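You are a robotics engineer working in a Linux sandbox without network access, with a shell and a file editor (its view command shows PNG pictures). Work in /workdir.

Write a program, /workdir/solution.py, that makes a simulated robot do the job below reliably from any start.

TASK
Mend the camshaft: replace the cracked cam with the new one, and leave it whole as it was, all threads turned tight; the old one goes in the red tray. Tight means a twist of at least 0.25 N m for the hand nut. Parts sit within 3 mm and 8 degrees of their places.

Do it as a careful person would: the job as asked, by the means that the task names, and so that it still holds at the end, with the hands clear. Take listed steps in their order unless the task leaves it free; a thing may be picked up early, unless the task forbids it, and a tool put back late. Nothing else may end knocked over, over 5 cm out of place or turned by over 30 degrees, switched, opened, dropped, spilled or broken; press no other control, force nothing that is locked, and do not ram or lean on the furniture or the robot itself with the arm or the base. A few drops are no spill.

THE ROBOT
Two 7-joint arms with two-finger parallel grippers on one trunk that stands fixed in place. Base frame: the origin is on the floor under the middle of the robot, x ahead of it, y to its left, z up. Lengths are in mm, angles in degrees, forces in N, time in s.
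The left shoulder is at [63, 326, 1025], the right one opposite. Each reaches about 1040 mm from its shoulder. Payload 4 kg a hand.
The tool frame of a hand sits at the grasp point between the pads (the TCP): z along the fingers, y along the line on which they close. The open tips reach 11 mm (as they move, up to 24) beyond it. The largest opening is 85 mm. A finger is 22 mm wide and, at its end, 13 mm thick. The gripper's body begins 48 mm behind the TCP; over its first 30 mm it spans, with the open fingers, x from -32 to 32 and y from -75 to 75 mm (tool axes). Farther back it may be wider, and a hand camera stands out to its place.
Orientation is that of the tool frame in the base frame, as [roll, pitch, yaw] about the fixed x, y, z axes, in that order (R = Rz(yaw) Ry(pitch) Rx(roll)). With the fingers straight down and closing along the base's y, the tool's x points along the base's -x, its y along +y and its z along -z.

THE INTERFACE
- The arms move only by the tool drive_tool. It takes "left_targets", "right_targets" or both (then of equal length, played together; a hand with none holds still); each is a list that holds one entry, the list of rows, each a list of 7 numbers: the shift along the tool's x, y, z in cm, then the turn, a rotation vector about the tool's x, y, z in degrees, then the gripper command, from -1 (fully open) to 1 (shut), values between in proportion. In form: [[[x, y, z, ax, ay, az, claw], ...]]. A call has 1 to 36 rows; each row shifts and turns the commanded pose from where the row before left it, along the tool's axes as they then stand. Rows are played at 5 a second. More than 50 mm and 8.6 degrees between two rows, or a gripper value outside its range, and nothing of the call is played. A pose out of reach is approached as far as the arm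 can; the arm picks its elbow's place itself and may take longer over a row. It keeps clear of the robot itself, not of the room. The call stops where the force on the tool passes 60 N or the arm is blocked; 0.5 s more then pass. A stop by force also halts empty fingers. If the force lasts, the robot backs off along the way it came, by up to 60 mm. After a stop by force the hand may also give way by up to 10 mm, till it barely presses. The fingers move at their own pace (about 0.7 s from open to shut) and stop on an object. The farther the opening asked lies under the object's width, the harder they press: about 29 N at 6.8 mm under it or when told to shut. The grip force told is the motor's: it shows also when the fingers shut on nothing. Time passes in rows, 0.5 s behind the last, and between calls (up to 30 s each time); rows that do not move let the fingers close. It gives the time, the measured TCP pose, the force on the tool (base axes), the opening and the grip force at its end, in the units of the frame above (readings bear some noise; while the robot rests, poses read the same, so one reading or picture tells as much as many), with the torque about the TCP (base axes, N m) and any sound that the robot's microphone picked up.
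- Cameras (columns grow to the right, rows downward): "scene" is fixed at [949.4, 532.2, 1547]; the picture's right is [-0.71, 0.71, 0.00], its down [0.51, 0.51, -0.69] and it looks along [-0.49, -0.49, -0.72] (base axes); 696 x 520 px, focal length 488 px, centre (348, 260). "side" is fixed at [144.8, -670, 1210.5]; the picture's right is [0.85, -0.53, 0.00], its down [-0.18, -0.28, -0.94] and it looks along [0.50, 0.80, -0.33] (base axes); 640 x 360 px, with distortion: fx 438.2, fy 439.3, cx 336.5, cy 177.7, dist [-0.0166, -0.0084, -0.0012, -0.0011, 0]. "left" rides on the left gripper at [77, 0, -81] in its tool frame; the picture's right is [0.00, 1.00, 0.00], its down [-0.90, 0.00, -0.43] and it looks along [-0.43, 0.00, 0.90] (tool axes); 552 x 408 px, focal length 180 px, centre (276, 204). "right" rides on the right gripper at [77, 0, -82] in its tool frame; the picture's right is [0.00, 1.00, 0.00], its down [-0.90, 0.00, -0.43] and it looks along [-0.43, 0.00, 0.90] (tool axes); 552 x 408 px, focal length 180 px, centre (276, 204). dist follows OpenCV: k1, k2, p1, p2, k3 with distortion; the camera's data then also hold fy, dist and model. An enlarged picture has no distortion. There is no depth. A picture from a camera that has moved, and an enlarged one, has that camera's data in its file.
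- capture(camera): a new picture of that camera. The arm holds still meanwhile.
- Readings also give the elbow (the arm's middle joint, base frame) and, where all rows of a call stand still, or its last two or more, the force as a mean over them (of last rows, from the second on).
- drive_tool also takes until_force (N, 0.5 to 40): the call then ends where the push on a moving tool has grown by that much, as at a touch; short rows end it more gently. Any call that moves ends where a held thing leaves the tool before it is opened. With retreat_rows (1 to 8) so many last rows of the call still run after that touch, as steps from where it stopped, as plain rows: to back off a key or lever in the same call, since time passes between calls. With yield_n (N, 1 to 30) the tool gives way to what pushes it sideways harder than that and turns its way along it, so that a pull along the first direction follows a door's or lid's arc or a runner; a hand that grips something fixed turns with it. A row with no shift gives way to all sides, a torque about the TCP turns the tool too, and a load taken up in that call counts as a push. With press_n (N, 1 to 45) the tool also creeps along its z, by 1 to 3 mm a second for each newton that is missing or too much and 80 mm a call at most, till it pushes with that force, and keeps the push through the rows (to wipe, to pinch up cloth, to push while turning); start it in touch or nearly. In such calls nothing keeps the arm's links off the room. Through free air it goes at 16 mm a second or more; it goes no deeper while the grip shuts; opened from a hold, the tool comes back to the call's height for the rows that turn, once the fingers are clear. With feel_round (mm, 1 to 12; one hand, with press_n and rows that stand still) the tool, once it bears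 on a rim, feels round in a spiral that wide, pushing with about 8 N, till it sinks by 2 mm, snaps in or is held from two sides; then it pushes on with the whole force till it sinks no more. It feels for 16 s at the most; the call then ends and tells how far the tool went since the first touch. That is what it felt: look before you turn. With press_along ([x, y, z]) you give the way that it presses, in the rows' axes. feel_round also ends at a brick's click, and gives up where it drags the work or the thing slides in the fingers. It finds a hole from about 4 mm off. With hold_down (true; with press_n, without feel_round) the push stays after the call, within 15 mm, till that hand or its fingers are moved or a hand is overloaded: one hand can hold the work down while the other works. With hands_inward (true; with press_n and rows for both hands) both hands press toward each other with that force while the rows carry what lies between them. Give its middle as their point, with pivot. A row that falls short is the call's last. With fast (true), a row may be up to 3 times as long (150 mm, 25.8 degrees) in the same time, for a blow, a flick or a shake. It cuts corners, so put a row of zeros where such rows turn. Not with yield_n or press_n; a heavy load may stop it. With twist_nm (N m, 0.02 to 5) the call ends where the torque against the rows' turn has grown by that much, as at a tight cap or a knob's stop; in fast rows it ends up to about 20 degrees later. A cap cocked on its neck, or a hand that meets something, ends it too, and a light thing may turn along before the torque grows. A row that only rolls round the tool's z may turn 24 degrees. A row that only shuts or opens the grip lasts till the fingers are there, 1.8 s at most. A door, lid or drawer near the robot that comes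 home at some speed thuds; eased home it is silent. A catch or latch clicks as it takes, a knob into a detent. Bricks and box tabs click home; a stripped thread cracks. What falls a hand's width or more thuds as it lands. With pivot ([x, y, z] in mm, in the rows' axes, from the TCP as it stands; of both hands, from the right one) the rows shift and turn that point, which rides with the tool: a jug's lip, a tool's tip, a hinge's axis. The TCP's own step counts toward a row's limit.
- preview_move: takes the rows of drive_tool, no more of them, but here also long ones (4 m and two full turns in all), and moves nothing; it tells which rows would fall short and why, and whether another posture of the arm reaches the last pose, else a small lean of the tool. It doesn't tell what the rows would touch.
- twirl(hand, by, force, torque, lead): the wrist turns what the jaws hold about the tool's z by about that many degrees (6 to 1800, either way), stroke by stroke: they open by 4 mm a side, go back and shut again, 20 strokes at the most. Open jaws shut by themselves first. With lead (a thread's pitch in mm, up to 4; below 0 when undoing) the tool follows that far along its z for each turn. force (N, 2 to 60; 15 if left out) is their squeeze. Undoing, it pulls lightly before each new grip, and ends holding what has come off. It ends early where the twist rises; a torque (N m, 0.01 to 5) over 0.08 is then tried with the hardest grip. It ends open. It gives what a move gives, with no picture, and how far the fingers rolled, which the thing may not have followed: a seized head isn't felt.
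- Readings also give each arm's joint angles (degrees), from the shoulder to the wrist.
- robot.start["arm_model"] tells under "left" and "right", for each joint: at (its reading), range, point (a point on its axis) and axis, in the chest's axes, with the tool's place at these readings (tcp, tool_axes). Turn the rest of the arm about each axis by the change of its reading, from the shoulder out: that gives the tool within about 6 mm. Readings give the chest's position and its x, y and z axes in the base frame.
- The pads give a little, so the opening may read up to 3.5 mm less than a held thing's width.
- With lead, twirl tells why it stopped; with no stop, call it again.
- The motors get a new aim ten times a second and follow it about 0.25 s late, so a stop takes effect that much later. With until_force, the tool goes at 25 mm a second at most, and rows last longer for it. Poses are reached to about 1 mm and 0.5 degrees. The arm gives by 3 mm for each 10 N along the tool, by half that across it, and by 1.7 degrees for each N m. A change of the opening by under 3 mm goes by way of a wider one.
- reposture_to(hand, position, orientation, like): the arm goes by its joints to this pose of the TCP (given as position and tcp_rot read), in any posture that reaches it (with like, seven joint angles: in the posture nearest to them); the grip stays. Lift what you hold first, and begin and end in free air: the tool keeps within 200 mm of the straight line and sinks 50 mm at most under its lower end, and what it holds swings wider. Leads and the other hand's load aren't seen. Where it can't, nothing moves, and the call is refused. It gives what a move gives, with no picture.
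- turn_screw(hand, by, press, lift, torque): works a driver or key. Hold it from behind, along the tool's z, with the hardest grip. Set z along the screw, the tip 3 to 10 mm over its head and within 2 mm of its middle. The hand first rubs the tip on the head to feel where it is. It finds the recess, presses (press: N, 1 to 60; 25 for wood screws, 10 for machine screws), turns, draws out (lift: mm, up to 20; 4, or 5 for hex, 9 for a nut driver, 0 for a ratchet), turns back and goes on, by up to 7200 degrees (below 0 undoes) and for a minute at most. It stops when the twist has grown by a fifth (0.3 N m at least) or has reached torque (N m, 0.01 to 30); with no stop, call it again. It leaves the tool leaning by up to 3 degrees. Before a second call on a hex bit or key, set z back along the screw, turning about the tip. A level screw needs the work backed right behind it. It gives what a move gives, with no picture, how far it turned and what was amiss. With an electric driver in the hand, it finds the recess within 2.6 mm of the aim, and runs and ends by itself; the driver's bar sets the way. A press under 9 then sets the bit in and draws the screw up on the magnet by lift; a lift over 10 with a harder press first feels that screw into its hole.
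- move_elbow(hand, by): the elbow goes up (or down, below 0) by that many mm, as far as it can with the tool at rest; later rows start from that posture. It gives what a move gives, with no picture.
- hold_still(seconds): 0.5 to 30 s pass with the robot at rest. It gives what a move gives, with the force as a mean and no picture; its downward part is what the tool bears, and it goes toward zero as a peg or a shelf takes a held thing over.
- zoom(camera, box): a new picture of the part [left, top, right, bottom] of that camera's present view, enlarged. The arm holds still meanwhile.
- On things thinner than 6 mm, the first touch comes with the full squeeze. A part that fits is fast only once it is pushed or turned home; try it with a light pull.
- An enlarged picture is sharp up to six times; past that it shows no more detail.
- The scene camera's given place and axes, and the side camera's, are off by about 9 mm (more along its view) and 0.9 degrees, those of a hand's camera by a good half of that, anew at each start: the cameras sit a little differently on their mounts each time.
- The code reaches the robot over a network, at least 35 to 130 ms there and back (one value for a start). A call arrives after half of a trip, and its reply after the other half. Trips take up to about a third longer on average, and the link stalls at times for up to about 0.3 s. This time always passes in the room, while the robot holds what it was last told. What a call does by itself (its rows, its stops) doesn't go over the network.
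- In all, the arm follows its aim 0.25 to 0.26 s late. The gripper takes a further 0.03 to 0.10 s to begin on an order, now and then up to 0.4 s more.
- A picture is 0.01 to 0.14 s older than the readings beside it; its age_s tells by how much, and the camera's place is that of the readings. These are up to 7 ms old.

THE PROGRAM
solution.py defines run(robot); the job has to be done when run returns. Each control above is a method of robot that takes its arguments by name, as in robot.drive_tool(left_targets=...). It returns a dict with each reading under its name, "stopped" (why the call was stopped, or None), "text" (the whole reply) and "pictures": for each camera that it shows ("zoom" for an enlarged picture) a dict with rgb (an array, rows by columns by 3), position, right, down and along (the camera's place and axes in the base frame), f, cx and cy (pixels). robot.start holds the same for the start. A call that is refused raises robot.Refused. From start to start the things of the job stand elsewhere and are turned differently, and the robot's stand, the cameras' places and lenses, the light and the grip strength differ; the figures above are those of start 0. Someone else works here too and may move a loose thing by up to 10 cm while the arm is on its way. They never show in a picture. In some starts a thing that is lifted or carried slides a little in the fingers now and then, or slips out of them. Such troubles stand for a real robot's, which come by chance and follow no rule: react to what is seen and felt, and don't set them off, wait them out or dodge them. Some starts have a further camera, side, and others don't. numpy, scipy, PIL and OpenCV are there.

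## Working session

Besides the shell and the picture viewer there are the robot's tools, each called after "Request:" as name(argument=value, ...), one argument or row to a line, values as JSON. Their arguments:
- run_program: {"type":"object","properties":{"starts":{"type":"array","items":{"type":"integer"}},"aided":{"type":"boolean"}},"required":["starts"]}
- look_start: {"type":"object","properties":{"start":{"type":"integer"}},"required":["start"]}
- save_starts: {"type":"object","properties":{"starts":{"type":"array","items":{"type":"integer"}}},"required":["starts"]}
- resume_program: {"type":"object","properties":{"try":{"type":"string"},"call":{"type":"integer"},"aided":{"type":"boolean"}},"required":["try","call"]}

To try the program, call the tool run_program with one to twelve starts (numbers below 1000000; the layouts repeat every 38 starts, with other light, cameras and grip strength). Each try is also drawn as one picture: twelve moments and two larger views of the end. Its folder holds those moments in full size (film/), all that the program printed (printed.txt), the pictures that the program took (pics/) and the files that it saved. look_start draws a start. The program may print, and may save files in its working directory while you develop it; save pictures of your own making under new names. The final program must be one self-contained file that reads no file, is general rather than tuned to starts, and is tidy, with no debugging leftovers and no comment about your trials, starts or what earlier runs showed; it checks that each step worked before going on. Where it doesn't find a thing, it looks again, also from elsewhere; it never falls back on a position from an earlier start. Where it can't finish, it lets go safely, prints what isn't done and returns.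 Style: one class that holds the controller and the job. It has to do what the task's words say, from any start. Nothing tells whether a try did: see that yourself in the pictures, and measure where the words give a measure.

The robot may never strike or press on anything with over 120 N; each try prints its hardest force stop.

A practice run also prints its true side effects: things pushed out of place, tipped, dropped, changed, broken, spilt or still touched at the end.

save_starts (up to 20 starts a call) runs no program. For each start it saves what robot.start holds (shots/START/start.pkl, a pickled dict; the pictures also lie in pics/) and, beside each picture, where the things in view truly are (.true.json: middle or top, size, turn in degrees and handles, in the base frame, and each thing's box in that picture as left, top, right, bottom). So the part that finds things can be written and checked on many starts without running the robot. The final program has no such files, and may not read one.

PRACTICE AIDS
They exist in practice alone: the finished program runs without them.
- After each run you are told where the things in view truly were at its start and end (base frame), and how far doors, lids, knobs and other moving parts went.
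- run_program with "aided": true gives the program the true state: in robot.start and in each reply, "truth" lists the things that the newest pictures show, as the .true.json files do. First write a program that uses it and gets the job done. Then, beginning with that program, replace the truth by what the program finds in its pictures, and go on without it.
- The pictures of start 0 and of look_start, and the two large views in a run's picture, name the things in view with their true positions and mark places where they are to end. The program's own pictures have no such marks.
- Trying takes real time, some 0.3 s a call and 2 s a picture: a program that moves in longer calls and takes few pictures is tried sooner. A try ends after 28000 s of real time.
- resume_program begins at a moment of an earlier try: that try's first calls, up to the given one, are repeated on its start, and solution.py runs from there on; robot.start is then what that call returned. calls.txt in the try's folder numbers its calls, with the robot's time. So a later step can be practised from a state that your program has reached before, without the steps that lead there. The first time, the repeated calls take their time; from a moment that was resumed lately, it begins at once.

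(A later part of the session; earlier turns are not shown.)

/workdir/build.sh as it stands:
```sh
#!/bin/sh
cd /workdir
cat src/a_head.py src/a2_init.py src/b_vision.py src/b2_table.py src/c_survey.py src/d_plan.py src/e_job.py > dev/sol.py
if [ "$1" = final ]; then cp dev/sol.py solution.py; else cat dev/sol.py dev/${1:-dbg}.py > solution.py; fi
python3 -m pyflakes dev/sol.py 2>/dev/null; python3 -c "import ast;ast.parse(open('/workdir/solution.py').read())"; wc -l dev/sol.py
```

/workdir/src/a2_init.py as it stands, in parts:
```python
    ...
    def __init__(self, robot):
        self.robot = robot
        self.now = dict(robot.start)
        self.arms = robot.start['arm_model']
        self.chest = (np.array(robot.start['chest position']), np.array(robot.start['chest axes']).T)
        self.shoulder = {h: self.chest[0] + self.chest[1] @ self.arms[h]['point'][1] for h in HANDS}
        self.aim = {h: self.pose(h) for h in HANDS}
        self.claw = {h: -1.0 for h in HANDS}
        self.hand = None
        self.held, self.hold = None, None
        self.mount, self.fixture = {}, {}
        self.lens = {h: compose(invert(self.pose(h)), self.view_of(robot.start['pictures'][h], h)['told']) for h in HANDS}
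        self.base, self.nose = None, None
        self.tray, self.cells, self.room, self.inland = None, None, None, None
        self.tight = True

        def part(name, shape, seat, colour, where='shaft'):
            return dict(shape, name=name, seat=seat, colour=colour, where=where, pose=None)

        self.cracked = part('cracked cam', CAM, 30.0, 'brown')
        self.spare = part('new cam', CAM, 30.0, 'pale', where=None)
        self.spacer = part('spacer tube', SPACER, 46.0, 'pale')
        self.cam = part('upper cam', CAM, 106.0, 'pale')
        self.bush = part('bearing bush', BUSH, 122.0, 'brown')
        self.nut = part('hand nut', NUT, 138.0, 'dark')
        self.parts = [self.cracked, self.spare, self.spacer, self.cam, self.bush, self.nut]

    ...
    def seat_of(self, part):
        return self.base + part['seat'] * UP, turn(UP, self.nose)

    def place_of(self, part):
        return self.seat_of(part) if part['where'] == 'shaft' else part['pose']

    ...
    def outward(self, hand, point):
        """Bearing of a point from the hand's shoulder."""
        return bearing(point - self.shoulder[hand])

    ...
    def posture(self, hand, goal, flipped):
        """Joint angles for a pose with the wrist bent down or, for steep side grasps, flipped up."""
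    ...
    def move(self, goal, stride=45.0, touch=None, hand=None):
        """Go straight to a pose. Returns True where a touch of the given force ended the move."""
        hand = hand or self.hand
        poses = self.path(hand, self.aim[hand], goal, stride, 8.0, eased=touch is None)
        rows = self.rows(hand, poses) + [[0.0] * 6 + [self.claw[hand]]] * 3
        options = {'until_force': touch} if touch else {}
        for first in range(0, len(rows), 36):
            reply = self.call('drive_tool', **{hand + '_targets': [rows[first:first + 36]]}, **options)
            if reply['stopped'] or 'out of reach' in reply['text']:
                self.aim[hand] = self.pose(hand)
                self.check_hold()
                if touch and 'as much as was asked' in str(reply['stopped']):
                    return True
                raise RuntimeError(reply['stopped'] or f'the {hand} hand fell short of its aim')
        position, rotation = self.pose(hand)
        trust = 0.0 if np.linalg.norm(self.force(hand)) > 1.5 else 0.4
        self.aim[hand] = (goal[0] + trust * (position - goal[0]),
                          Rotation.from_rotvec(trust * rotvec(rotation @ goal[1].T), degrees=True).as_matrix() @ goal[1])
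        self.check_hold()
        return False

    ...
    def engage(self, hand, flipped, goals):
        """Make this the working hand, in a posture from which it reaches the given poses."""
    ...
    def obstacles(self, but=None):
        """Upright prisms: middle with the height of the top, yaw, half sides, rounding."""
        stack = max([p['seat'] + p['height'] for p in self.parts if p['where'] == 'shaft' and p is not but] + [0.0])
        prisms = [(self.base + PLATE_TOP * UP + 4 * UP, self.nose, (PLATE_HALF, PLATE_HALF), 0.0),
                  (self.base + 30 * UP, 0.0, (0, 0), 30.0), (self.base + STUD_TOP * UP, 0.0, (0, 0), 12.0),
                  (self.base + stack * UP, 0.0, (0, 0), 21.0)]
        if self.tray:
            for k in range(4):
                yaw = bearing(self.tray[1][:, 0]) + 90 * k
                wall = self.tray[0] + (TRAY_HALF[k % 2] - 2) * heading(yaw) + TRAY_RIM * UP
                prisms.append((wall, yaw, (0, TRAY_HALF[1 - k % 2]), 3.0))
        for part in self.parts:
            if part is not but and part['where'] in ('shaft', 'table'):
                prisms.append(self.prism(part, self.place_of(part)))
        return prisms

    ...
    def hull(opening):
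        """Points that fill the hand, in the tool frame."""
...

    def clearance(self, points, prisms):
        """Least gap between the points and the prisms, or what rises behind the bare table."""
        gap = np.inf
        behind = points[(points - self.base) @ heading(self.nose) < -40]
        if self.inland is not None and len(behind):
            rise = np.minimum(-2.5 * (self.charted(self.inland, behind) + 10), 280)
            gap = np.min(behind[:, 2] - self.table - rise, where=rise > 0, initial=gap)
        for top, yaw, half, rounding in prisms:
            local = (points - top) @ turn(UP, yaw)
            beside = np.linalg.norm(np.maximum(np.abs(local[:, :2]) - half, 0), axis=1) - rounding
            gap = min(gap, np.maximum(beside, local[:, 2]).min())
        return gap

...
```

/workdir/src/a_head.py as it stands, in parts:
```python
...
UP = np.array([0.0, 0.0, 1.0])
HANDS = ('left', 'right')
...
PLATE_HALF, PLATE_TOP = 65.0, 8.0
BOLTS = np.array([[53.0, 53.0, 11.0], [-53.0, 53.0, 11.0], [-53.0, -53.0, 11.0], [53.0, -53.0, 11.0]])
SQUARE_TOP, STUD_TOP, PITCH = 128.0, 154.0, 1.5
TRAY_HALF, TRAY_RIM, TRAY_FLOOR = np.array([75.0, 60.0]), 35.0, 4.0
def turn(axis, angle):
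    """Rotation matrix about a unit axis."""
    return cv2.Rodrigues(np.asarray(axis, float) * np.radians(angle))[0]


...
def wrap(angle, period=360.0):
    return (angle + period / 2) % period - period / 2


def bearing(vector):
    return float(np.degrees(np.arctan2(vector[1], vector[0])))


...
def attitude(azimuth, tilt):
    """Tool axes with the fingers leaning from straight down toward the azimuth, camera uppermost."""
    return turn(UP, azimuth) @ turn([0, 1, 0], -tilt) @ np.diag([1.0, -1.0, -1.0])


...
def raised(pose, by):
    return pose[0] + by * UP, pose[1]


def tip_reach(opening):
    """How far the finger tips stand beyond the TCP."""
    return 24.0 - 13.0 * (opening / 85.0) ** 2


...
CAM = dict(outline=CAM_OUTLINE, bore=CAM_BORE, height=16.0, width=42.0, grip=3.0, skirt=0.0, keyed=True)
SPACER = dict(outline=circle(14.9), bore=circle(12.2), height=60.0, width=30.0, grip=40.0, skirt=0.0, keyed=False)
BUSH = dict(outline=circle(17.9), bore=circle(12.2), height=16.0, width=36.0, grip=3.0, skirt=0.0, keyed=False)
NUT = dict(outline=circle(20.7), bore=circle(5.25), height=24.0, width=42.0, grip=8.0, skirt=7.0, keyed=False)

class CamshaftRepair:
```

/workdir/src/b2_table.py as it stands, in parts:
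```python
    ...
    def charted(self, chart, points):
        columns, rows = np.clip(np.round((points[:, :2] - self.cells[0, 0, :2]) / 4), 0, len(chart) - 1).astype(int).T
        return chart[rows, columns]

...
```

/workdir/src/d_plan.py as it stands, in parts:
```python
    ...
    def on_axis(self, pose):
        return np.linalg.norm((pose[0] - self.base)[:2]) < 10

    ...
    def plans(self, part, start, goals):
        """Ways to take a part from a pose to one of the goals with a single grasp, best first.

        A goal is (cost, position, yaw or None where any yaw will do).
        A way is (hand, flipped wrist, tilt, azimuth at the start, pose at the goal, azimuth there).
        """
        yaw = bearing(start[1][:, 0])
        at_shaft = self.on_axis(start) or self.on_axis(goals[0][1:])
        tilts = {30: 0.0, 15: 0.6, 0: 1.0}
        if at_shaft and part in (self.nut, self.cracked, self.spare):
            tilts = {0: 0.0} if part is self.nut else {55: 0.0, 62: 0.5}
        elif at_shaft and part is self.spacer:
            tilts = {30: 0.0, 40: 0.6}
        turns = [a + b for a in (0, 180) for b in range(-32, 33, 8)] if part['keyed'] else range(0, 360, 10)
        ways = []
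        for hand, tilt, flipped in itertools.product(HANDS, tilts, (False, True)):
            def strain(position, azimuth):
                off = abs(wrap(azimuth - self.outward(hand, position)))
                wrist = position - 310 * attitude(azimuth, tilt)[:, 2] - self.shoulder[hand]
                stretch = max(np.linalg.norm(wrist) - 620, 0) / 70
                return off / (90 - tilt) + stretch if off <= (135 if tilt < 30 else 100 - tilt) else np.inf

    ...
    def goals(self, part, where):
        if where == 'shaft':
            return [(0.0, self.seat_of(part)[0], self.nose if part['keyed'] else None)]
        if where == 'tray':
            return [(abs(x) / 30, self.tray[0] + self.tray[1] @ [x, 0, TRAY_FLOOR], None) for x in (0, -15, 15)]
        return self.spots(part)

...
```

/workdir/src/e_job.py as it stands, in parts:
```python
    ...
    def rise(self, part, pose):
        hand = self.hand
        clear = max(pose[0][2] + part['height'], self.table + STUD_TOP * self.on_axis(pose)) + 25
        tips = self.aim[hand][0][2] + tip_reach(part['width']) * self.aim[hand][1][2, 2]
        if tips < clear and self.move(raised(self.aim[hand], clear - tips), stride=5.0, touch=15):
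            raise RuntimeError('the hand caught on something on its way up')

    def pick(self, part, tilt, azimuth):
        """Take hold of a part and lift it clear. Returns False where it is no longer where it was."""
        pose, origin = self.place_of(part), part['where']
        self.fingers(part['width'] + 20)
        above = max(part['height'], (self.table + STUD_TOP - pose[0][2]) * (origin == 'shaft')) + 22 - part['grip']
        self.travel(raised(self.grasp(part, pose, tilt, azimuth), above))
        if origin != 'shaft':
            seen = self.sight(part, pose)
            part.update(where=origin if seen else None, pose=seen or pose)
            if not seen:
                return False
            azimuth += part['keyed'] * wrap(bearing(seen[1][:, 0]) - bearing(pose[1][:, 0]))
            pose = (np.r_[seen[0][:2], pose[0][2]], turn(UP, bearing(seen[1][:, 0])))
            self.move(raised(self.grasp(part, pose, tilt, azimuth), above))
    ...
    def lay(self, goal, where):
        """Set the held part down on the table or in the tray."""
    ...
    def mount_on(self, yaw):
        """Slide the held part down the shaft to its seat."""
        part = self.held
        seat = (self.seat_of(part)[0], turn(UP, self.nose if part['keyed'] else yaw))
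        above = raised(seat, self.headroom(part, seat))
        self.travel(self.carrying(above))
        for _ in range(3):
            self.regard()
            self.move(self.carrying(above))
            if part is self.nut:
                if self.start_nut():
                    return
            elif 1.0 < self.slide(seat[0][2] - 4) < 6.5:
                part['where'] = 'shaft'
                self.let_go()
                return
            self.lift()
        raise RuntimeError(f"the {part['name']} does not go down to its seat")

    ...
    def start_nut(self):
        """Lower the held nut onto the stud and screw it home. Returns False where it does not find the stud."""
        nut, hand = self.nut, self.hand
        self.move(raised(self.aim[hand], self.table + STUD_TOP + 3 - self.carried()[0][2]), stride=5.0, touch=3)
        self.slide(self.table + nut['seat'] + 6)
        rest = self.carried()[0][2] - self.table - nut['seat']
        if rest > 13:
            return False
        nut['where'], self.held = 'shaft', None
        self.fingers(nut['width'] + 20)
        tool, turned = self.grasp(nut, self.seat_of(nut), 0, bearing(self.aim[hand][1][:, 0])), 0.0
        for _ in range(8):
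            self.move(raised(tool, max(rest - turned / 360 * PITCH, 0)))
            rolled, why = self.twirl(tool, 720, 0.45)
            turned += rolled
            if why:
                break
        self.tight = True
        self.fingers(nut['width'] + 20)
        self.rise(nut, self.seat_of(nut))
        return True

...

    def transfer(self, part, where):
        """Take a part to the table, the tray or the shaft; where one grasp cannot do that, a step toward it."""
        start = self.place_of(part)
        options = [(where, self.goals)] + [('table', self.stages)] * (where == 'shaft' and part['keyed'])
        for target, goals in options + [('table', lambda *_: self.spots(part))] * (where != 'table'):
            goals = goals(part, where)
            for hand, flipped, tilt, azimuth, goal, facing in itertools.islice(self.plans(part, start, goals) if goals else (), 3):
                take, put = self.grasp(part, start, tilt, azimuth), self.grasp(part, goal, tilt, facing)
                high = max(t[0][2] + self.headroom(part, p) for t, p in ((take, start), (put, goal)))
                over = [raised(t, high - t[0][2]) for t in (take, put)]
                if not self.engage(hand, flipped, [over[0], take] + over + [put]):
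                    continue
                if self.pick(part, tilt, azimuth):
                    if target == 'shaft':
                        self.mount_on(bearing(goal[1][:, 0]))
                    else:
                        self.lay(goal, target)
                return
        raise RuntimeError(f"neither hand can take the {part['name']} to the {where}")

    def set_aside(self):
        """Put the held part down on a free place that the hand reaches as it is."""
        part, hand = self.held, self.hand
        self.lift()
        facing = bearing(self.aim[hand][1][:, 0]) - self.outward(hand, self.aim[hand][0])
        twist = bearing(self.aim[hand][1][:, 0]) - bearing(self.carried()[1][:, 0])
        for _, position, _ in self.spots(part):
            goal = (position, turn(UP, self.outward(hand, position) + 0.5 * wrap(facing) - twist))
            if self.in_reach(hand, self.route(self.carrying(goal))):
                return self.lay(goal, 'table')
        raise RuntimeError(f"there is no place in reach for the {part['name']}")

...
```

```bash
cd /workdir && python3 - <<'E'
p='src/d_plan.py'; s=open(p).read()
a=s.index("        at_shaft = "); b=s.index("        turns = [")
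s=s[:a]+"        tilts = part['tilts'] if self.on_axis(start) or self.on_axis(goals[0][1:]) else FREE_TILTS\n"+s[b:]
open(p,'w').write(s)
p='src/a_head.py'; s=open(p).read()
s=s.replace('''

class CamshaftRepair''','''
# Leans of the fingers from the vertical, each with its cost. Low on the shaft, the palm has to pass beside it.
FREE_TILTS, SPACER_TILTS, SIDE_TILTS = {30: 0.0, 15: 0.6, 0: 1.0}, {30: 0.0, 40: 0.6}, {55: 0.0, 62: 0.5}


class CamshaftRepair''')
open(p,'w').write(s)
p='src/a2_init.py'; s=open(p).read()
a=s.index("        def part(name"); b=s.index("        self.parts = [")
s=s[:a]+'''        def part(name, shape, seat, colour, tilts, where='shaft'):
            return dict(shape, name=name, seat=seat, colour=colour, tilts=tilts, where=where, pose=None)

        self.cracked = part('cracked cam', CAM, 30.0, 'brown', SIDE_TILTS)
        self.spare = part('new cam', CAM, 30.0, 'pale', SIDE_TILTS, where=None)
        self.spacer = part('spacer tube', SPACER, 46.0, 'pale', SPACER_TILTS)
        self.cam = part('upper cam', CAM, 106.0, 'pale', FREE_TILTS)
        self.bush = part('bearing bush', BUSH, 122.0, 'brown', FREE_TILTS)
        self.nut = part('hand nut', NUT, 138.0, 'dark', {0: 0.0})
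'''+s[b:]
open(p,'w').write(s)
E
./build.sh; (python3 dev/t9.py 0 10 13 14 3 > dev/o1.txt 2>&1 & python3 dev/t9.py 4 6 20 30 32 > dev/o2.txt 2>&1; wait); cat dev/o1.txt dev/o2.txt
```

```text
1128 dev/sol.py
start 0 [584.  51. 739.] tray [ 596. -205.  739.] cam [668. 330. 739.] 104
   hand nut -> table left False 0 -30 [584. 195. 739.] -164 -14 0.8s
   bearing bush -> table left False 30 -30 [568. 291. 739.] -169 -19 2.4s
   upper cam -> table left False 30 0 [552. 403. 739.] -156 24 1.4s
   spacer tube -> table left False 40 -40 [ 744. -157.  739.] -175 -35 1.8s
   cracked cam -> tray right True 55 32 [ 595. -220.  743.] 145 -3 1.2s
   new cam -> table left False 30 -60 [664. 451. 739.] -164 32 2.2s
   new cam -> shaft left True 55 0 [584.  51. 769.] 180 -16 0.1s
   spacer tube -> shaft left False 40 -35 [584.  51. 785.] 177 -43 0.3s
   upper cam -> shaft left False 30 24 [584.  51. 845.] 180 0 0.1s
   bearing bush -> shaft left False 30 -19 [584.  51. 861.] -178 -28 0.1s
   hand nut -> shaft left False 0 -14 [584.  51. 877.] -178 -28 0.1s
start 10 [ 486. -100.  739.] tray [ 454. -272.  739.] cam [395. -79. 739.] -112
   hand nut -> table right False 0 31 [486.  44. 739.] -169 41 0.5s
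   bearing bush -> table right False 30 41 [ 630. -132.  739.] 174 34 2.8s
   upper cam -> table right False 30 1 [614.  28. 739.] -162 18 1.8s
   spacer tube -> table right False 40 11 [ 646. -228.  739.] 165 -5 2.5s
   cracked cam -> table right True 55 1 [486. 156. 739.] -131 49 3.1s
   cracked cam -> tray right False 15 49 [ 454. -272.  743.] 158 -22 0.6s
  FAIL new cam shaft
start 13 [ 535. -102.  741.] tray [ 623. -334.  741.] cam [630. -52. 741.] -24
   hand nut -> table right False 0 31 [535.  42. 741.] -172 38 0.5s
   bearing bush -> table right False 30 41 [ 679. -166.  741.] 140 0 1.9s
   upper cam -> table right False 30 1 [647.  58. 741.] -146 34 0.9s
   spacer tube -> table right False 40 41 [ 503. -246.  741.] 106 -34 1.8s
   cracked cam -> table right True 55 17 [535. 154. 741.] -150 46 2.3s
   cracked cam -> tray right False 15 30 [ 623. -334.  745.] 180 0 0.6s
   new cam -> table left False 15 -8 [535. 154. 741.] -157 -141 1.6s
   new cam -> shaft right True 55 39 [ 535. -102.  771.] -179 17 0.2s
   spacer tube -> shaft right False 40 -34 [ 535. -102.  787.] 151 11 1.6s
   upper cam -> shaft right False 30 34 [ 535. -102.  847.] -179 1 0.0s
   bearing bush -> shaft right False 30 0 [ 535. -102.  863.] 151 11 0.2s
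   hand nut -> shaft right False 0 38 [ 535. -102.  879.] 176 26 0.0s
start 14 [449. 449. 739.] tray [701. 209. 739.] cam [359. 557. 739.] -80
   hand nut -> table left False 0 15 [545. 337. 739.] -150 0 0.5s
   bearing bush -> table left False 30 35 [641. 353. 739.] 177 -13 3.0s
   upper cam -> table left False 0 45 [273. 625. 739.] -126 54 2.5s
   spacer tube -> table left False 40 55 [737. 385. 739.] 159 -11 2.9s
   cracked cam -> table left True 55 61 [273. 801. 739.] -146 50 3.8s
   cracked cam -> tray left False 15 34 [701. 209. 743.] 169 -11 0.4s
   new cam -> shaft right True 55 100 [449. 449. 769.] -135 45 0.2s
   spacer tube -> shaft left False 40 -11 [449. 449. 785.] 141 -29 0.8s
   upper cam -> shaft left False 0 54 [449. 449. 845.] -135 45 0.2s
   bearing bush -> shaft left False 30 -13 [449. 449. 861.] -169 1 0.2s
   hand nut -> shaft left False 0 0 [449. 449. 877.] -134 16 0.0s
start 3 [ 635. -100.  741.] tray [ 715. -364.  741.] cam [717.  62. 741.] -8
   hand nut -> table right False 0 20 [ 587. -244.  741.] 170 10 0.5s
   bearing bush -> table right False 30 20 [619.  44. 741.] 179 19 1.5s
   upper cam -> table right False 30 0 [635. 156. 741.] -140 40 0.8s
   spacer tube -> table right False 40 10 [ 779. -132.  741.] -159 31 1.4s
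   cracked cam -> table right True 62 16 [747. 172. 741.] -160 36 1.9s
   cracked cam -> tray right False 30 28 [ 715. -364.  745.] 154 -18 2.3s
   new cam -> table left False 30 -8 [763. 140. 741.] -16 -16 2.2s
   new cam -> table left False 30 -16 [763. 140. 741.] -16 -16 1.9s
   new cam -> table left False 30 -16 [763. 140. 741.] -16 -16 1.8s
   new cam -> table left False 30 -16 [763. 140. 741.] -16 -16 2.0s
   new cam -> table left False 30 -16 [763. 140. 741.] -16 -16 2.0s
   new cam -> table left False 30 -16 [763. 140. 741.] -16 -16 2.7s
   new cam -> table left False 30 -16 [763. 140. 741.] -16 -16 2.4s
   new cam -> table left False 30 -16 [763. 140. 741.] -16 -16 2.0s
   new cam -> table left False 30 -16 [763. 140. 741.] -16 -16 2.3s
   new cam -> table left False 30 -16 [763. 140. 741.] -16 -16 2.6s
   new cam -> table left False 30 -16 [763. 140. 741.] -16 -16 2.0s
   new cam -> table left False 30 -16 [763. 140. 741.] -16 -16 2.0s
   new cam -> table left False 30 -16 [763. 140. 741.] -16 -16 2.0s
   new cam -> table left False 30 -16 [763. 140. 741.] -16 -16 1.9s
start 4 [485.  50. 739.] tray [ 497. -234.  739.] cam [441. 354. 739.] -96
   hand nut -> table left False 0 -29 [485. 194. 739.] -167 -17 0.9s
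   bearing bush -> table left False 30 -19 [629. -30. 739.] 153 -47 2.3s
   upper cam -> table left False 30 1 [ 629. -142.  739.] 140 -40 1.3s
   spacer tube -> table left False 40 -19 [421. -94. 739.] 120 -80 2.1s
   cracked cam -> table left True 55 -15 [549. 290. 739.] -138 26 1.9s
   cracked cam -> tray left False 15 42 [ 497. -234.  743.] 113 -67 0.5s
   new cam -> shaft right True 55 84 [485.  50. 769.] -179 1 0.0s
   spacer tube -> shaft right False 40 80 [485.  50. 785.] 67 27 1.0s
   upper cam -> shaft right False 30 -8 [485.  50. 845.] -179 33 0.0s
   bearing bush -> shaft right False 30 43 [485.  50. 861.] 152 42 0.2s
   hand nut -> shaft left False 0 -17 [485.  50. 877.] 177 -33 0.0s
start 6 [685. -99. 739.] tray [ 745. -359.  739.] cam [785. 249. 739.] 24
   hand nut -> table right False 0 19 [ 653. -243.  739.] 169 9 0.5s
   bearing bush -> table right False 30 19 [685.  45. 739.] -169 31 2.2s
   upper cam -> table right False 30 -1 [685. 157. 739.] -142 38 1.5s
   spacer tube -> table right False 40 9 [781.  45. 739.] -162 28 1.9s
   cracked cam -> table right True 55 15 [ 653. -499.  739.] 149 -15 3.0s
   cracked cam -> tray right False 15 -31 [ 745. -359.  743.] 178 -2 0.4s
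   new cam -> table left False 15 24 [685. 269. 739.] -127 -127 3.3s
   new cam -> shaft left True 55 21 [685. -99. 769.] 179 -33 0.0s
   spacer tube -> shaft left False 40 -12 [685. -99. 785.] 160 -50 0.4s
   upper cam -> shaft left False 30 6 [685. -99. 845.] 179 -33 0.1s
   bearing bush -> shaft left False 30 -39 [685. -99. 861.] -165 -35 0.2s
   hand nut -> shaft right False 0 9 [685. -99. 877.] -179 21 0.1s
start 20 [585. -50. 740.] tray [ 629. -306.  740.] cam [ 517. -136.  740.] -72
   hand nut -> table right False 0 31 [585.  94. 740.] -171 39 0.6s
   bearing bush -> table right False 30 31 [681. 110. 740.] -175 35 1.7s
   upper cam -> table right False 30 1 [585. 206. 740.] -134 46 1.1s
   spacer tube -> table right False 40 41 [ 745. -226.  740.] 134 -6 2.2s
   cracked cam -> table right True 55 25 [697. 222. 740.] -148 56 1.9s
   cracked cam -> tray right False 30 40 [ 629. -306.  744.] 160 -12 3.0s
   new cam -> table right False 30 84 [697. 222. 740.] -128 28 2.4s
   new cam -> shaft right True 55 52 [585. -50. 770.] -179 1 0.1s
   spacer tube -> shaft right False 40 -6 [585. -50. 786.] 153 13 0.9s
   upper cam -> shaft right False 30 46 [585. -50. 846.] -179 1 0.1s
   bearing bush -> shaft right False 30 35 [585. -50. 862.] 178 28 0.2s
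   hand nut -> shaft right False 0 39 [585. -50. 878.] 178 28 0.1s
start 30 [413. 486. 739.] tray [649. 286. 739.] cam [285. 611. 739.] 136
   hand nut -> table left False 0 25 [493. 358. 739.] -157 3 0.4s
   bearing bush -> table left False 0 25 [253. 726. 739.] -95 65 2.8s
   upper cam -> table left False 15 45 [253. 838. 739.] -110 70 1.4s
   spacer tube -> table left False 40 65 [749. 390. 739.] 150 -10 3.1s
   cracked cam -> tray right True 55 53 [640. 298. 743.] -155 33 2.7s
   new cam -> table left False 0 -36 [189. 630. 739.] -120 68 18.2s
   new cam -> shaft right True 55 68 [413. 486. 769.] -135 53 0.8s
   spacer tube -> shaft left False 40 -10 [413. 486. 785.] 139 -21 0.7s
   upper cam -> shaft left False 15 70 [413. 486. 845.] -135 45 0.1s
   bearing bush -> shaft left False 30 25 [413. 486. 861.] -81 39 0.4s
   hand nut -> shaft left False 0 3 [413. 486. 877.] -136 24 0.0s
start 32 [536. -51. 739.] tray [ 512. -227.  739.] cam [477. 136. 739.] 96
   hand nut -> table right False 0 31 [568.  93. 739.] -170 40 0.7s
   bearing bush -> table right False 30 21 [ 680. -115.  739.] 164 4 2.1s
   upper cam -> table right False 30 1 [568. 221. 739.] -133 47 1.1s
   spacer tube -> table right False 40 11 [ 696. -211.  739.] 165 -5 1.9s
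   cracked cam -> table right True 55 25 [ 696. -323.  739.] 171 15 2.2s
   cracked cam -> tray right False 15 -9 [ 512. -227.  743.] 178 -2 0.4s
   new cam -> table right False 30 96 [ 696. -323.  739.] -15 -15 7.4s
   new cam -> table right False 30 -15 [ 696. -323.  739.] -15 -15 4.6s
   new cam -> table right False 30 -15 [ 696. -323.  739.] -15 -15 4.3s
   new cam -> table right False 30 -15 [ 696. -323.  739.] -15 -15 4.4s
   new cam -> table right False 30 -15 [ 696. -323.  739.] -15 -15 4.2s
   new cam -> table right False 30 -15 [ 696. -323.  739.] -15 -15 3.6s
   new cam -> table right False 30 -15 [ 696. -323.  739.] -15 -15 3.6s
   new cam -> table right False 30 -15 [ 696. -323.  739.] -15 -15 3.7s
   new cam -> table right False 30 -15 [ 696. -323.  739.] -15 -15 3.5s
   new cam -> table right False 30 -15 [ 696. -323.  739.] -15 -15 3.5s
   new cam -> table right False 30 -15 [ 696. -323.  739.] -15 -15 3.3s
   new cam -> table right False 30 -15 [ 696. -323.  739.] -15 -15 3.4s
   new cam -> table right False 30 -15 [ 696. -323.  739.] -15 -15 3.5s
   new cam -> table right False 30 -15 [ 696. -323.  739.] -15 -15 4.1s
```

```bash
cd /workdir && cat > src/d_plan.py <<'E'

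    # ------------------------------------------------------------------ planning

    @staticmethod
    def grasp(part, pose, style, azimuth):
        """Tool pose whose pads meet a part on its axis, with the finger tips at its grip height."""
        tilt, higher = style
        rotation, inset = attitude(azimuth, tilt), 11 * min(tilt / 45, 1)
        height = part['grip'] + higher + (11 - inset) * np.sin(np.radians(tilt))
        return pose[0] + height * UP - rotation @ [-inset, 0, tip_reach(part['width'])], rotation

    def on_axis(self, position):
        return np.linalg.norm((position - self.base)[:2]) < 10

    def headroom(self, position):
        """How far a part rises from this place before it moves sideways."""
        return self.table + STUD_TOP + 14 - position[2] if self.on_axis(position) else TRAY_RIM + 12

    def strain(self, part, position, manner, azimuths):
        """Rough cost of grasps at a place from several azimuths: how far the arm twists and stretches."""
        hand, _, (tilt, higher) = manner
        off = np.abs(wrap(azimuths - self.outward(hand, position)))
        lean, angles = np.radians(tilt), np.radians(azimuths)
        along = np.column_stack([np.sin(lean) * np.cos(angles), np.sin(lean) * np.sin(angles), -np.cos(lean) + 0 * angles])
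        reach = np.linalg.norm(position + (30 + self.headroom(position)) * UP - 330 * along - self.shoulder[hand], axis=1)
        allowed = not self.on_axis(position) or (tilt in part['tilts'] and not higher)
        possible = allowed & (reach < 740) & (off <= (140 if tilt < 30 else 105 - tilt))
        return np.where(possible, off / (90 - tilt) + np.maximum(reach - 630, 0) / 60, np.inf)

    def hindrance(self, part, position, manner, azimuth):
        """Further cost of one grasp, from the gap round the open hand; infinite where the arm cannot take it."""
        hand, flipped, style = manner
        tool = self.grasp(part, (position, None), style, azimuth)
        prisms = [p for p in self.obstacles(but=part) if p[0][2] > position[2] + part['grip'] + style[1] - 1]
        gap = self.clearance(self.hull(part['width'] + 20) @ tool[1].T + tool[0], prisms)
        lifts = (0, self.headroom(position), max(self.table + 170 - tool[0][2], 0))
        if gap < 3 or any(self.posture(hand, raised(tool, z), flipped) is None for z in lifts):
            return np.inf
        return max(11 - gap, 0) / 1.5

    def spots(self, part):
        """Places on the bare table, clear of everything else, as (cost, position), best first."""
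        cells = self.cells[::3, ::3][self.room[::3, ::3] > 42]
        cells = cells[np.linalg.norm(cells - self.base, axis=1) < 460]
        costs = np.linalg.norm(cells - self.base, axis=1) / 90 + np.maximum(110 - self.charted(self.inland, cells), 0) / 35
        prisms, spots = self.obstacles(but=part), []
        for k in np.argsort(costs):
            position = np.r_[cells[k, :2], self.table]
            if (len(spots) < 36 and all(np.linalg.norm(position - other) > 50 for _, other in spots)
                    and self.clearance(position[None] - 200 * UP, prisms, terrain=False) > 68 + 12 * part['keyed']):
                spots.append((costs[k], position))
        return spots

    def plans(self, part, where):
        """First legs of the cheapest ways to take a part somewhere, regrasping on the table where one grasp will not do.

        The search runs over places and yaws in steps of 10 degrees, and checks a grasp in full only once a way uses it.
        A leg is (hand, flipped wrist, style, azimuth at the start, kind of goal, pose there, azimuth there).
        """
        start = self.place_of(part)
        places = [(None, 0.0, start[0])] + [('table', *spot) for spot in self.spots(part)]
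        if where == 'shaft':
            places.append((where, 0.0, self.seat_of(part)[0]))
        elif where == 'tray':
            places += [(where, abs(x) / 30, self.tray[0] + self.tray[1] @ [x, 0, TRAY_FLOOR]) for x in (0, -15, 15)]
        kinds, tolls, positions = (np.array(column) for column in zip(*places))
        manners = [(h, f, s) for h in HANDS for f in (False, True) for s in STYLES if s[0] >= 30 or not f]
        steps = np.arange(36)
        twists = steps[np.abs(wrap(10 * steps, 180)) <= 30] if part['keyed'] else steps
        first = int(round((bearing(start[1][:, 0]) - self.nose) / 10)) % 36
        azimuths = np.tile(self.nose + 10.0 * steps, (len(places), 1))
        azimuths[0] += wrap(bearing(start[1][:, 0]) - azimuths[0, first])
        cost = np.array([[self.strain(part, p, m, a) for m in manners] for p, a in zip(positions, azimuths)])
        holding = (np.array([4 + STYLES[s] + 0.8 * (h != self.hand) + 1.5 * (f != (s[0] > 45)) for h, f, s in manners])[:, None]
                   + part['keyed'] * np.abs(wrap(10 * twists, 180)) / 50)
        final = np.where((kinds == where)[:, None] & ((steps == 0) | (where != 'shaft')), tolls[:, None], np.inf)
        checked = set()
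        while True:
            to_go, levels = final, []
            for _ in range(3):
                put = cost[:, :, None] + to_go[:, None, (steps - twists[:, None]) % 36]
                take = cost[:, :, (steps + twists[:, None]) % 36] + (put.min((0, 3)) + holding)[..., None]
                to_go = np.minimum(final, np.where((kinds == 'table')[:, None], take.min((1, 2)) + tolls[:, None], np.inf))
                levels.insert(0, (take, put))
            if take[0, :, :, first].min() == np.inf:
                return
            place, yaw, grasps = 0, first, []
            for take, put in levels:
                m, t = np.unravel_index(take[place, :, :, yaw].argmin(), holding.shape)
                goal, a = np.unravel_index(put[:, m, t].argmin(), azimuths.shape)
                grasps += [(place, m, (yaw + twists[t]) % 36), (goal, m, a)]
                place, yaw = goal, (a - twists[t]) % 36
                if final[place, yaw] < np.inf:
                    break
            for p, m, a in set(grasps) - checked:
                cost[p, m, a] += self.hindrance(part, positions[p], manners[m], azimuths[p, a])
            if checked.issuperset(grasps):
                (_, m, a), (goal, _, b) = grasps[:2]
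                pose = (positions[goal], turn(UP, azimuths[goal, b] - azimuths[0, a]) @ start[1])
                yield *manners[m], azimuths[0, a], kinds[goal], pose, azimuths[goal, b]
                cost[0, m] += 2.0
                cost[goal, m] += 1.0
            checked.update(grasps)
E
python3 - <<'E'
p='src/a_head.py'; s=open(p).read()
a=s.index("# Leans of the fingers"); b=s.index("\n\nclass Cam")
s=s[:a]+'''# Styles of grasp with their costs: the fingers' lean from the vertical, and how much higher than usual they hold.
STYLES = {(30, 0.0): 0.0, (15, 0.0): 0.6, (0, 0.0): 1.0, (0, 7.0): 4.0, (55, 0.0): 1.5, (62, 0.0): 2.0}
'''+s[b:]
s=s.replace("width=30.0, grip=40.0","width=30.0, grip=43.0")
open(p,'w').write(s)
p='src/a2_init.py'; s=open(p).read()
s=s.replace("SIDE_TILTS","(55, 62)").replace("SPACER_TILTS","(30,)").replace("FREE_TILTS","(0, 15, 30)").replace("{0: 0.0}","(0,)")
a=s.index("        prisms = [(self.base + PLATE_TOP"); b=s.index("        if self.tray:")
s=s[:a]+'''        prisms = [(self.base + PLATE_TOP * UP, self.nose, (PLATE_HALF, PLATE_HALF), 0.0)]
        prisms += [(self.base + turn(UP, self.nose) @ bolt + UP, 0.0, (0, 0), 7.0) for bolt in BOLTS]
        prisms += [(self.base + top * UP, 0.0, (0, 0), radius)
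                   for top, radius in ((30, 30.0), (stack, 21.0), (SQUARE_TOP + 4, 11.5), (STUD_TOP, 5.0))]
'''+s[b:]
s=s.replace("def clearance(self, points, prisms):","def clearance(self, points, prisms, terrain=True):").replace("if self.inland is not None and len(behind):","if terrain and self.inland is not None and len(behind):")
open(p,'w').write(s)
p='src/e_job.py'; s=open(p).read()
a=s.index("    def transfer("); b=s.index("    def set_aside(")
s=s[:a]+'''    def transfer(self, part, where):
        """Take a part to the table, the tray or the shaft; where one grasp cannot do that, a step toward it."""
        start = self.place_of(part)
        for hand, flipped, style, azimuth, kind, goal, facing in itertools.islice(self.plans(part, where), 4):
            take, put = self.grasp(part, start, style, azimuth), self.grasp(part, goal, style, facing)
            high = max(tool[0][2] + self.headroom(pose[0]) for tool, pose in ((take, start), (put, goal)))
            over = [raised(tool, high - tool[0][2]) for tool in (take, put)]
            if self.engage(hand, flipped, [over[0], take, *over, put]):
                if not self.pick(part, style, azimuth):
                    return None
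                return self.mount_on(bearing(goal[1][:, 0])) if kind == 'shaft' else self.lay(goal, kind)
        raise RuntimeError(f"neither hand can take the {part['name']} to the {where}")

'''+s[b:]
s=s.replace("def pick(self, part, tilt, azimuth)","def pick(self, part, style, azimuth)").replace("pose, tilt, azimuth)","pose, style, azimuth)")
s=s.replace("self.on_axis(pose)","self.on_axis(pose[0])").replace("self.headroom(part, seat)","self.headroom(seat[0])")
s=s.replace("self.grasp(nut, self.seat_of(nut), 0, bearing","self.grasp(nut, self.seat_of(nut), (0, 0.0), bearing")
s=s.replace("for _, position, _ in self.spots(part):","for _, position in self.spots(part):")
open(p,'w').write(s)
p='dev/t9.py'; s=open(p).read()
a=s.index("        options = "); 
s=s[:a]+'''        p=next(x.plans(part,where),None)
        if not p: print('  FAIL',part['name'],where); break
        x.hand=p[0]; part.update(where=p[4],pose=p[5])
        print('  ',part['name'],'->',p[4],p[0],p[1],p[2],round(wrap(p[3])),p[5][0],round(bearing(p[5][1][:,0])),round(wrap(p[6])),f'{time.time()-t0:.1f}s')
'''
open(p,'w').write(s)
E
./build.sh; (python3 dev/t9.py 0 10 13 14 3 > dev/o1.txt 2>&1 & python3 dev/t9.py 4 6 20 30 32 > dev/o2.txt 2>&1; wait); cat dev/o1.txt dev/o2.txt | grep -v "^   \(hand nut\|bearing bush\|upper cam\|spacer tube\) -> shaft"
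```

```text
1127 dev/sol.py
start 0 [584.  51. 739.] tray [ 596. -205.  739.] cam [668. 330. 739.] 104
   hand nut -> table left False (0, 0.0) -30 [584. 195. 739.] -160 -10 0.2s
   bearing bush -> table left False (30, 0.0) -30 [584. 291. 739.] -140 10 0.4s
   upper cam -> table left False (30, 0.0) 0 [716. -69. 739.] 150 -30 0.3s
   spacer tube -> table left False (30, 0.0) -40 [680. 183. 739.] -140 0 0.7s
   cracked cam -> table left True (55, 0.0) -10 [584. 435. 739.] -160 10 6.4s
   cracked cam -> tray left False (15, 0.0) 20 [ 596. -205.  743.] 140 -40 0.9s
   new cam -> table left False (30, 0.0) -66 [608. 411. 739.] -160 30 0.5s
   new cam -> shaft left True (55, 0.0) 10 [584.  51. 769.] 180 -10 0.4s
start 10 [ 486. -100.  739.] tray [ 454. -272.  739.] cam [395. -79. 739.] -112
   hand nut -> table right False (0, 0.0) 31 [486.  44. 739.] -169 41 0.4s
   bearing bush -> table right False (30, 0.0) 41 [630. -64. 739.] -179 41 0.9s
   upper cam -> table right False (30, 0.0) 1 [ 642. -172.  739.] -149 31 0.7s
   spacer tube -> table right False (30, 0.0) 11 [594.  20. 739.] -169 21 0.8s
   cracked cam -> table right True (55, 0.0) 1 [510. 152. 739.] -129 51 5.0s
   cracked cam -> tray right False (15, 0.0) 51 [ 454. -272.  743.] -139 41 1.3s
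   new cam -> table right False (0, 7.0) 58 [ 654. -280.  739.] -159 11 3.4s
   new cam -> shaft right True (55, 0.0) 21 [ 486. -100.  769.] -179 1 0.4s
start 13 [ 535. -102.  741.] tray [ 623. -334.  741.] cam [630. -52. 741.] -24
   hand nut -> table right False (0, 0.0) 31 [ 511. -246.  741.] 161 11 0.3s
   bearing bush -> table right False (30, 0.0) 41 [535.  42. 741.] 161 21 0.6s
   upper cam -> table right False (30, 0.0) 1 [ 679. -186.  741.] -149 31 0.5s
   spacer tube -> table right False (30, 0.0) 41 [631.  42. 741.] 171 31 0.6s
   cracked cam -> table right True (55, 0.0) 1 [571. 138. 741.] -139 41 4.9s
   cracked cam -> tray right False (15, 0.0) 41 [ 623. -334.  745.] -179 1 0.7s
   new cam -> table left False (15, 0.0) -24 [571. 138. 741.] -139 -139 4.0s
   new cam -> shaft right True (55, 0.0) 41 [ 535. -102.  771.] -179 1 0.6s
start 14 [449. 449. 739.] tray [701. 209. 739.] cam [359. 557. 739.] -80
   hand nut -> table left False (0, 0.0) 15 [533. 341. 739.] -145 5 0.4s
   bearing bush -> table left False (30, 0.0) 35 [629. 341. 739.] 175 -15 1.4s
   upper cam -> table left False (30, 0.0) 45 [317. 653. 739.] -85 95 1.6s
   spacer tube -> table left False (30, 0.0) 5 [713. 377. 739.] -145 -5 0.9s
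   cracked cam -> table right True (55, 0.0) 45 [257. 545. 739.] -115 65 6.9s
   cracked cam -> tray left False (0, 0.0) 65 [701. 209. 743.] 165 -15 1.3s
   new cam -> shaft right True (55, 0.0) 100 [449. 449. 769.] -135 45 0.9s
start 3 [ 635. -100.  741.] tray [ 715. -364.  741.] cam [717.  62. 741.] -8
   hand nut -> table right False (0, 0.0) 20 [ 599. -244.  741.] 170 10 0.4s
   bearing bush -> table right False (30, 0.0) 20 [623.  44. 741.] -180 20 0.5s
   upper cam -> table right False (30, 0.0) 0 [647. 140. 741.] -140 40 0.5s
   spacer tube -> table right False (30, 0.0) 20 [ 755. -208.  741.] 170 10 0.7s
   cracked cam -> table right True (55, 0.0) 20 [ 575. -388.  741.] 170 10 6.6s
   cracked cam -> tray right False (15, 0.0) -10 [ 715. -364.  745.] -180 0 0.7s
   new cam -> table left False (15, 0.0) -8 [611. 236. 741.] -120 -120 0.6s
   new cam -> shaft right True (55, 0.0) 60 [ 635. -100.  771.] -180 0 0.6s
start 4 [485.  50. 739.] tray [ 497. -234.  739.] cam [441. 354. 739.] -96
   hand nut -> table left False (0, 0.0) -29 [485. 194. 739.] -169 -19 0.2s
   bearing bush -> table left False (30, 0.0) -19 [617. -34. 739.] -179 -19 0.6s
   upper cam -> table left False (30, 0.0) 1 [ 641. -130.  739.] 141 -39 0.4s
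   spacer tube -> table left False (30, 0.0) -49 [521. 278. 739.] -149 -19 0.7s
   cracked cam -> table left True (55, 0.0) 1 [401. -94. 739.] 131 -49 3.8s
   cracked cam -> tray left False (15, 0.0) -49 [ 497. -234.  743.] 151 -29 0.6s
   new cam -> table left False (15, 0.0) 74 [401. -94. 739.] 141 -49 1.0s
   new cam -> shaft left True (55, 0.0) -49 [485.  50. 769.] -179 -9 0.4s
start 6 [685. -99. 739.] tray [ 745. -359.  739.] cam [785. 249. 739.] 24
   hand nut -> table right False (0, 0.0) 19 [ 649. -243.  739.] 169 9 0.4s
   bearing bush -> table right False (30, 0.0) 19 [685.  45. 739.] -171 29 0.4s
   upper cam -> table right False (30, 0.0) -1 [661. 141. 739.] -141 39 0.5s
   spacer tube -> table right False (30, 0.0) 19 [769.  69. 739.] -171 29 0.7s
   cracked cam -> table right True (55, 0.0) 9 [ 649. -483.  739.] 159 -11 4.0s
   cracked cam -> tray right False (15, 0.0) -21 [ 745. -359.  743.] 179 -1 0.7s
   new cam -> table left False (30, 0.0) 34 [661. 273. 739.] -91 -81 0.6s
   new cam -> shaft right True (55, 0.0) 69 [685. -99. 769.] 179 -21 0.4s
start 20 [585. -50. 740.] tray [ 629. -306.  740.] cam [ 517. -136.  740.] -72
   hand nut -> table right False (0, 0.0) 31 [525.  82. 740.] -169 41 0.3s
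   bearing bush -> table right False (30, 0.0) 31 [621.  94. 740.] -169 41 0.3s
   upper cam -> table right False (30, 0.0) 1 [561. 178. 740.] -139 41 0.3s
   spacer tube -> table right False (30, 0.0) 41 [ 741. -218.  740.] 151 11 0.6s
   cracked cam -> table right True (55, 0.0) 21 [ 561. -458.  740.] 161 1 7.2s
   cracked cam -> tray right False (15, 0.0) -19 [ 629. -306.  744.] -179 1 0.7s
   new cam -> table right False (30, 0.0) 78 [693. 166. 740.] -109 41 1.1s
   new cam -> shaft right True (55, 0.0) 71 [585. -50. 770.] -179 1 0.7s
start 30 [413. 486. 739.] tray [649. 286. 739.] cam [285. 611. 739.] 136
   hand nut -> table left False (0, 0.0) 25 [509. 390. 739.] -155 5 0.4s
   bearing bush -> table left False (30, 0.0) 5 [377. 642. 739.] -55 85 2.1s
   upper cam -> table left False (0, 0.0) 45 [245. 726. 739.] -115 65 1.1s
   spacer tube -> table left False (30, 0.0) -5 [485. 294. 739.] -115 15 1.4s
   cracked cam -> table right True (55, 0.0) 75 [713. 138. 739.] -165 45 4.2s
   cracked cam -> tray left False (15, 0.0) 15 [649. 286. 743.] 175 -5 0.5s
   new cam -> table left False (0, 0.0) -44 [209. 582. 739.] -115 65 2.1s
   new cam -> shaft right True (55, 0.0) 95 [413. 486. 769.] -135 75 1.9s
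start 32 [536. -51. 739.] tray [ 512. -227.  739.] cam [477. 136. 739.] 96
   hand nut -> table right False (0, 0.0) 31 [560.  93. 739.] -169 41 0.4s
   bearing bush -> table right False (30, 0.0) 21 [ 680. -111.  739.] 161 1 0.7s
   upper cam -> table right False (30, 0.0) 1 [560. 225. 739.] -129 51 0.7s
   spacer tube -> table right False (30, 0.0) 11 [ 704. -195.  739.] -169 21 1.1s
   cracked cam -> table right True (55, 0.0) 11 [ 692. -351.  739.] 171 1 6.5s
   cracked cam -> tray right False (15, 0.0) -9 [ 512. -227.  743.] -149 31 1.0s
   new cam -> shaft left True (55, 0.0) -74 [536. -51. 769.] -179 11 0.7s
```

```bash
cd /workdir && python3 - <<'E'
p='src/d_plan.py'; s=open(p).read()
s=s.replace("""        final = np.where((kinds == where)[:, None] & ((steps == 0) | (where != 'shaft')), tolls[:, None], np.inf)
""","""        askew = np.where((steps == 0) | (where != 'shaft'), 0.0, np.inf if part['keyed'] else 3.0)
        final = np.where(kinds == where, tolls, np.inf)[:, None] + askew
""")
open(p,'w').write(s)
E
./build.sh
```

```text
1128 dev/sol.py
```

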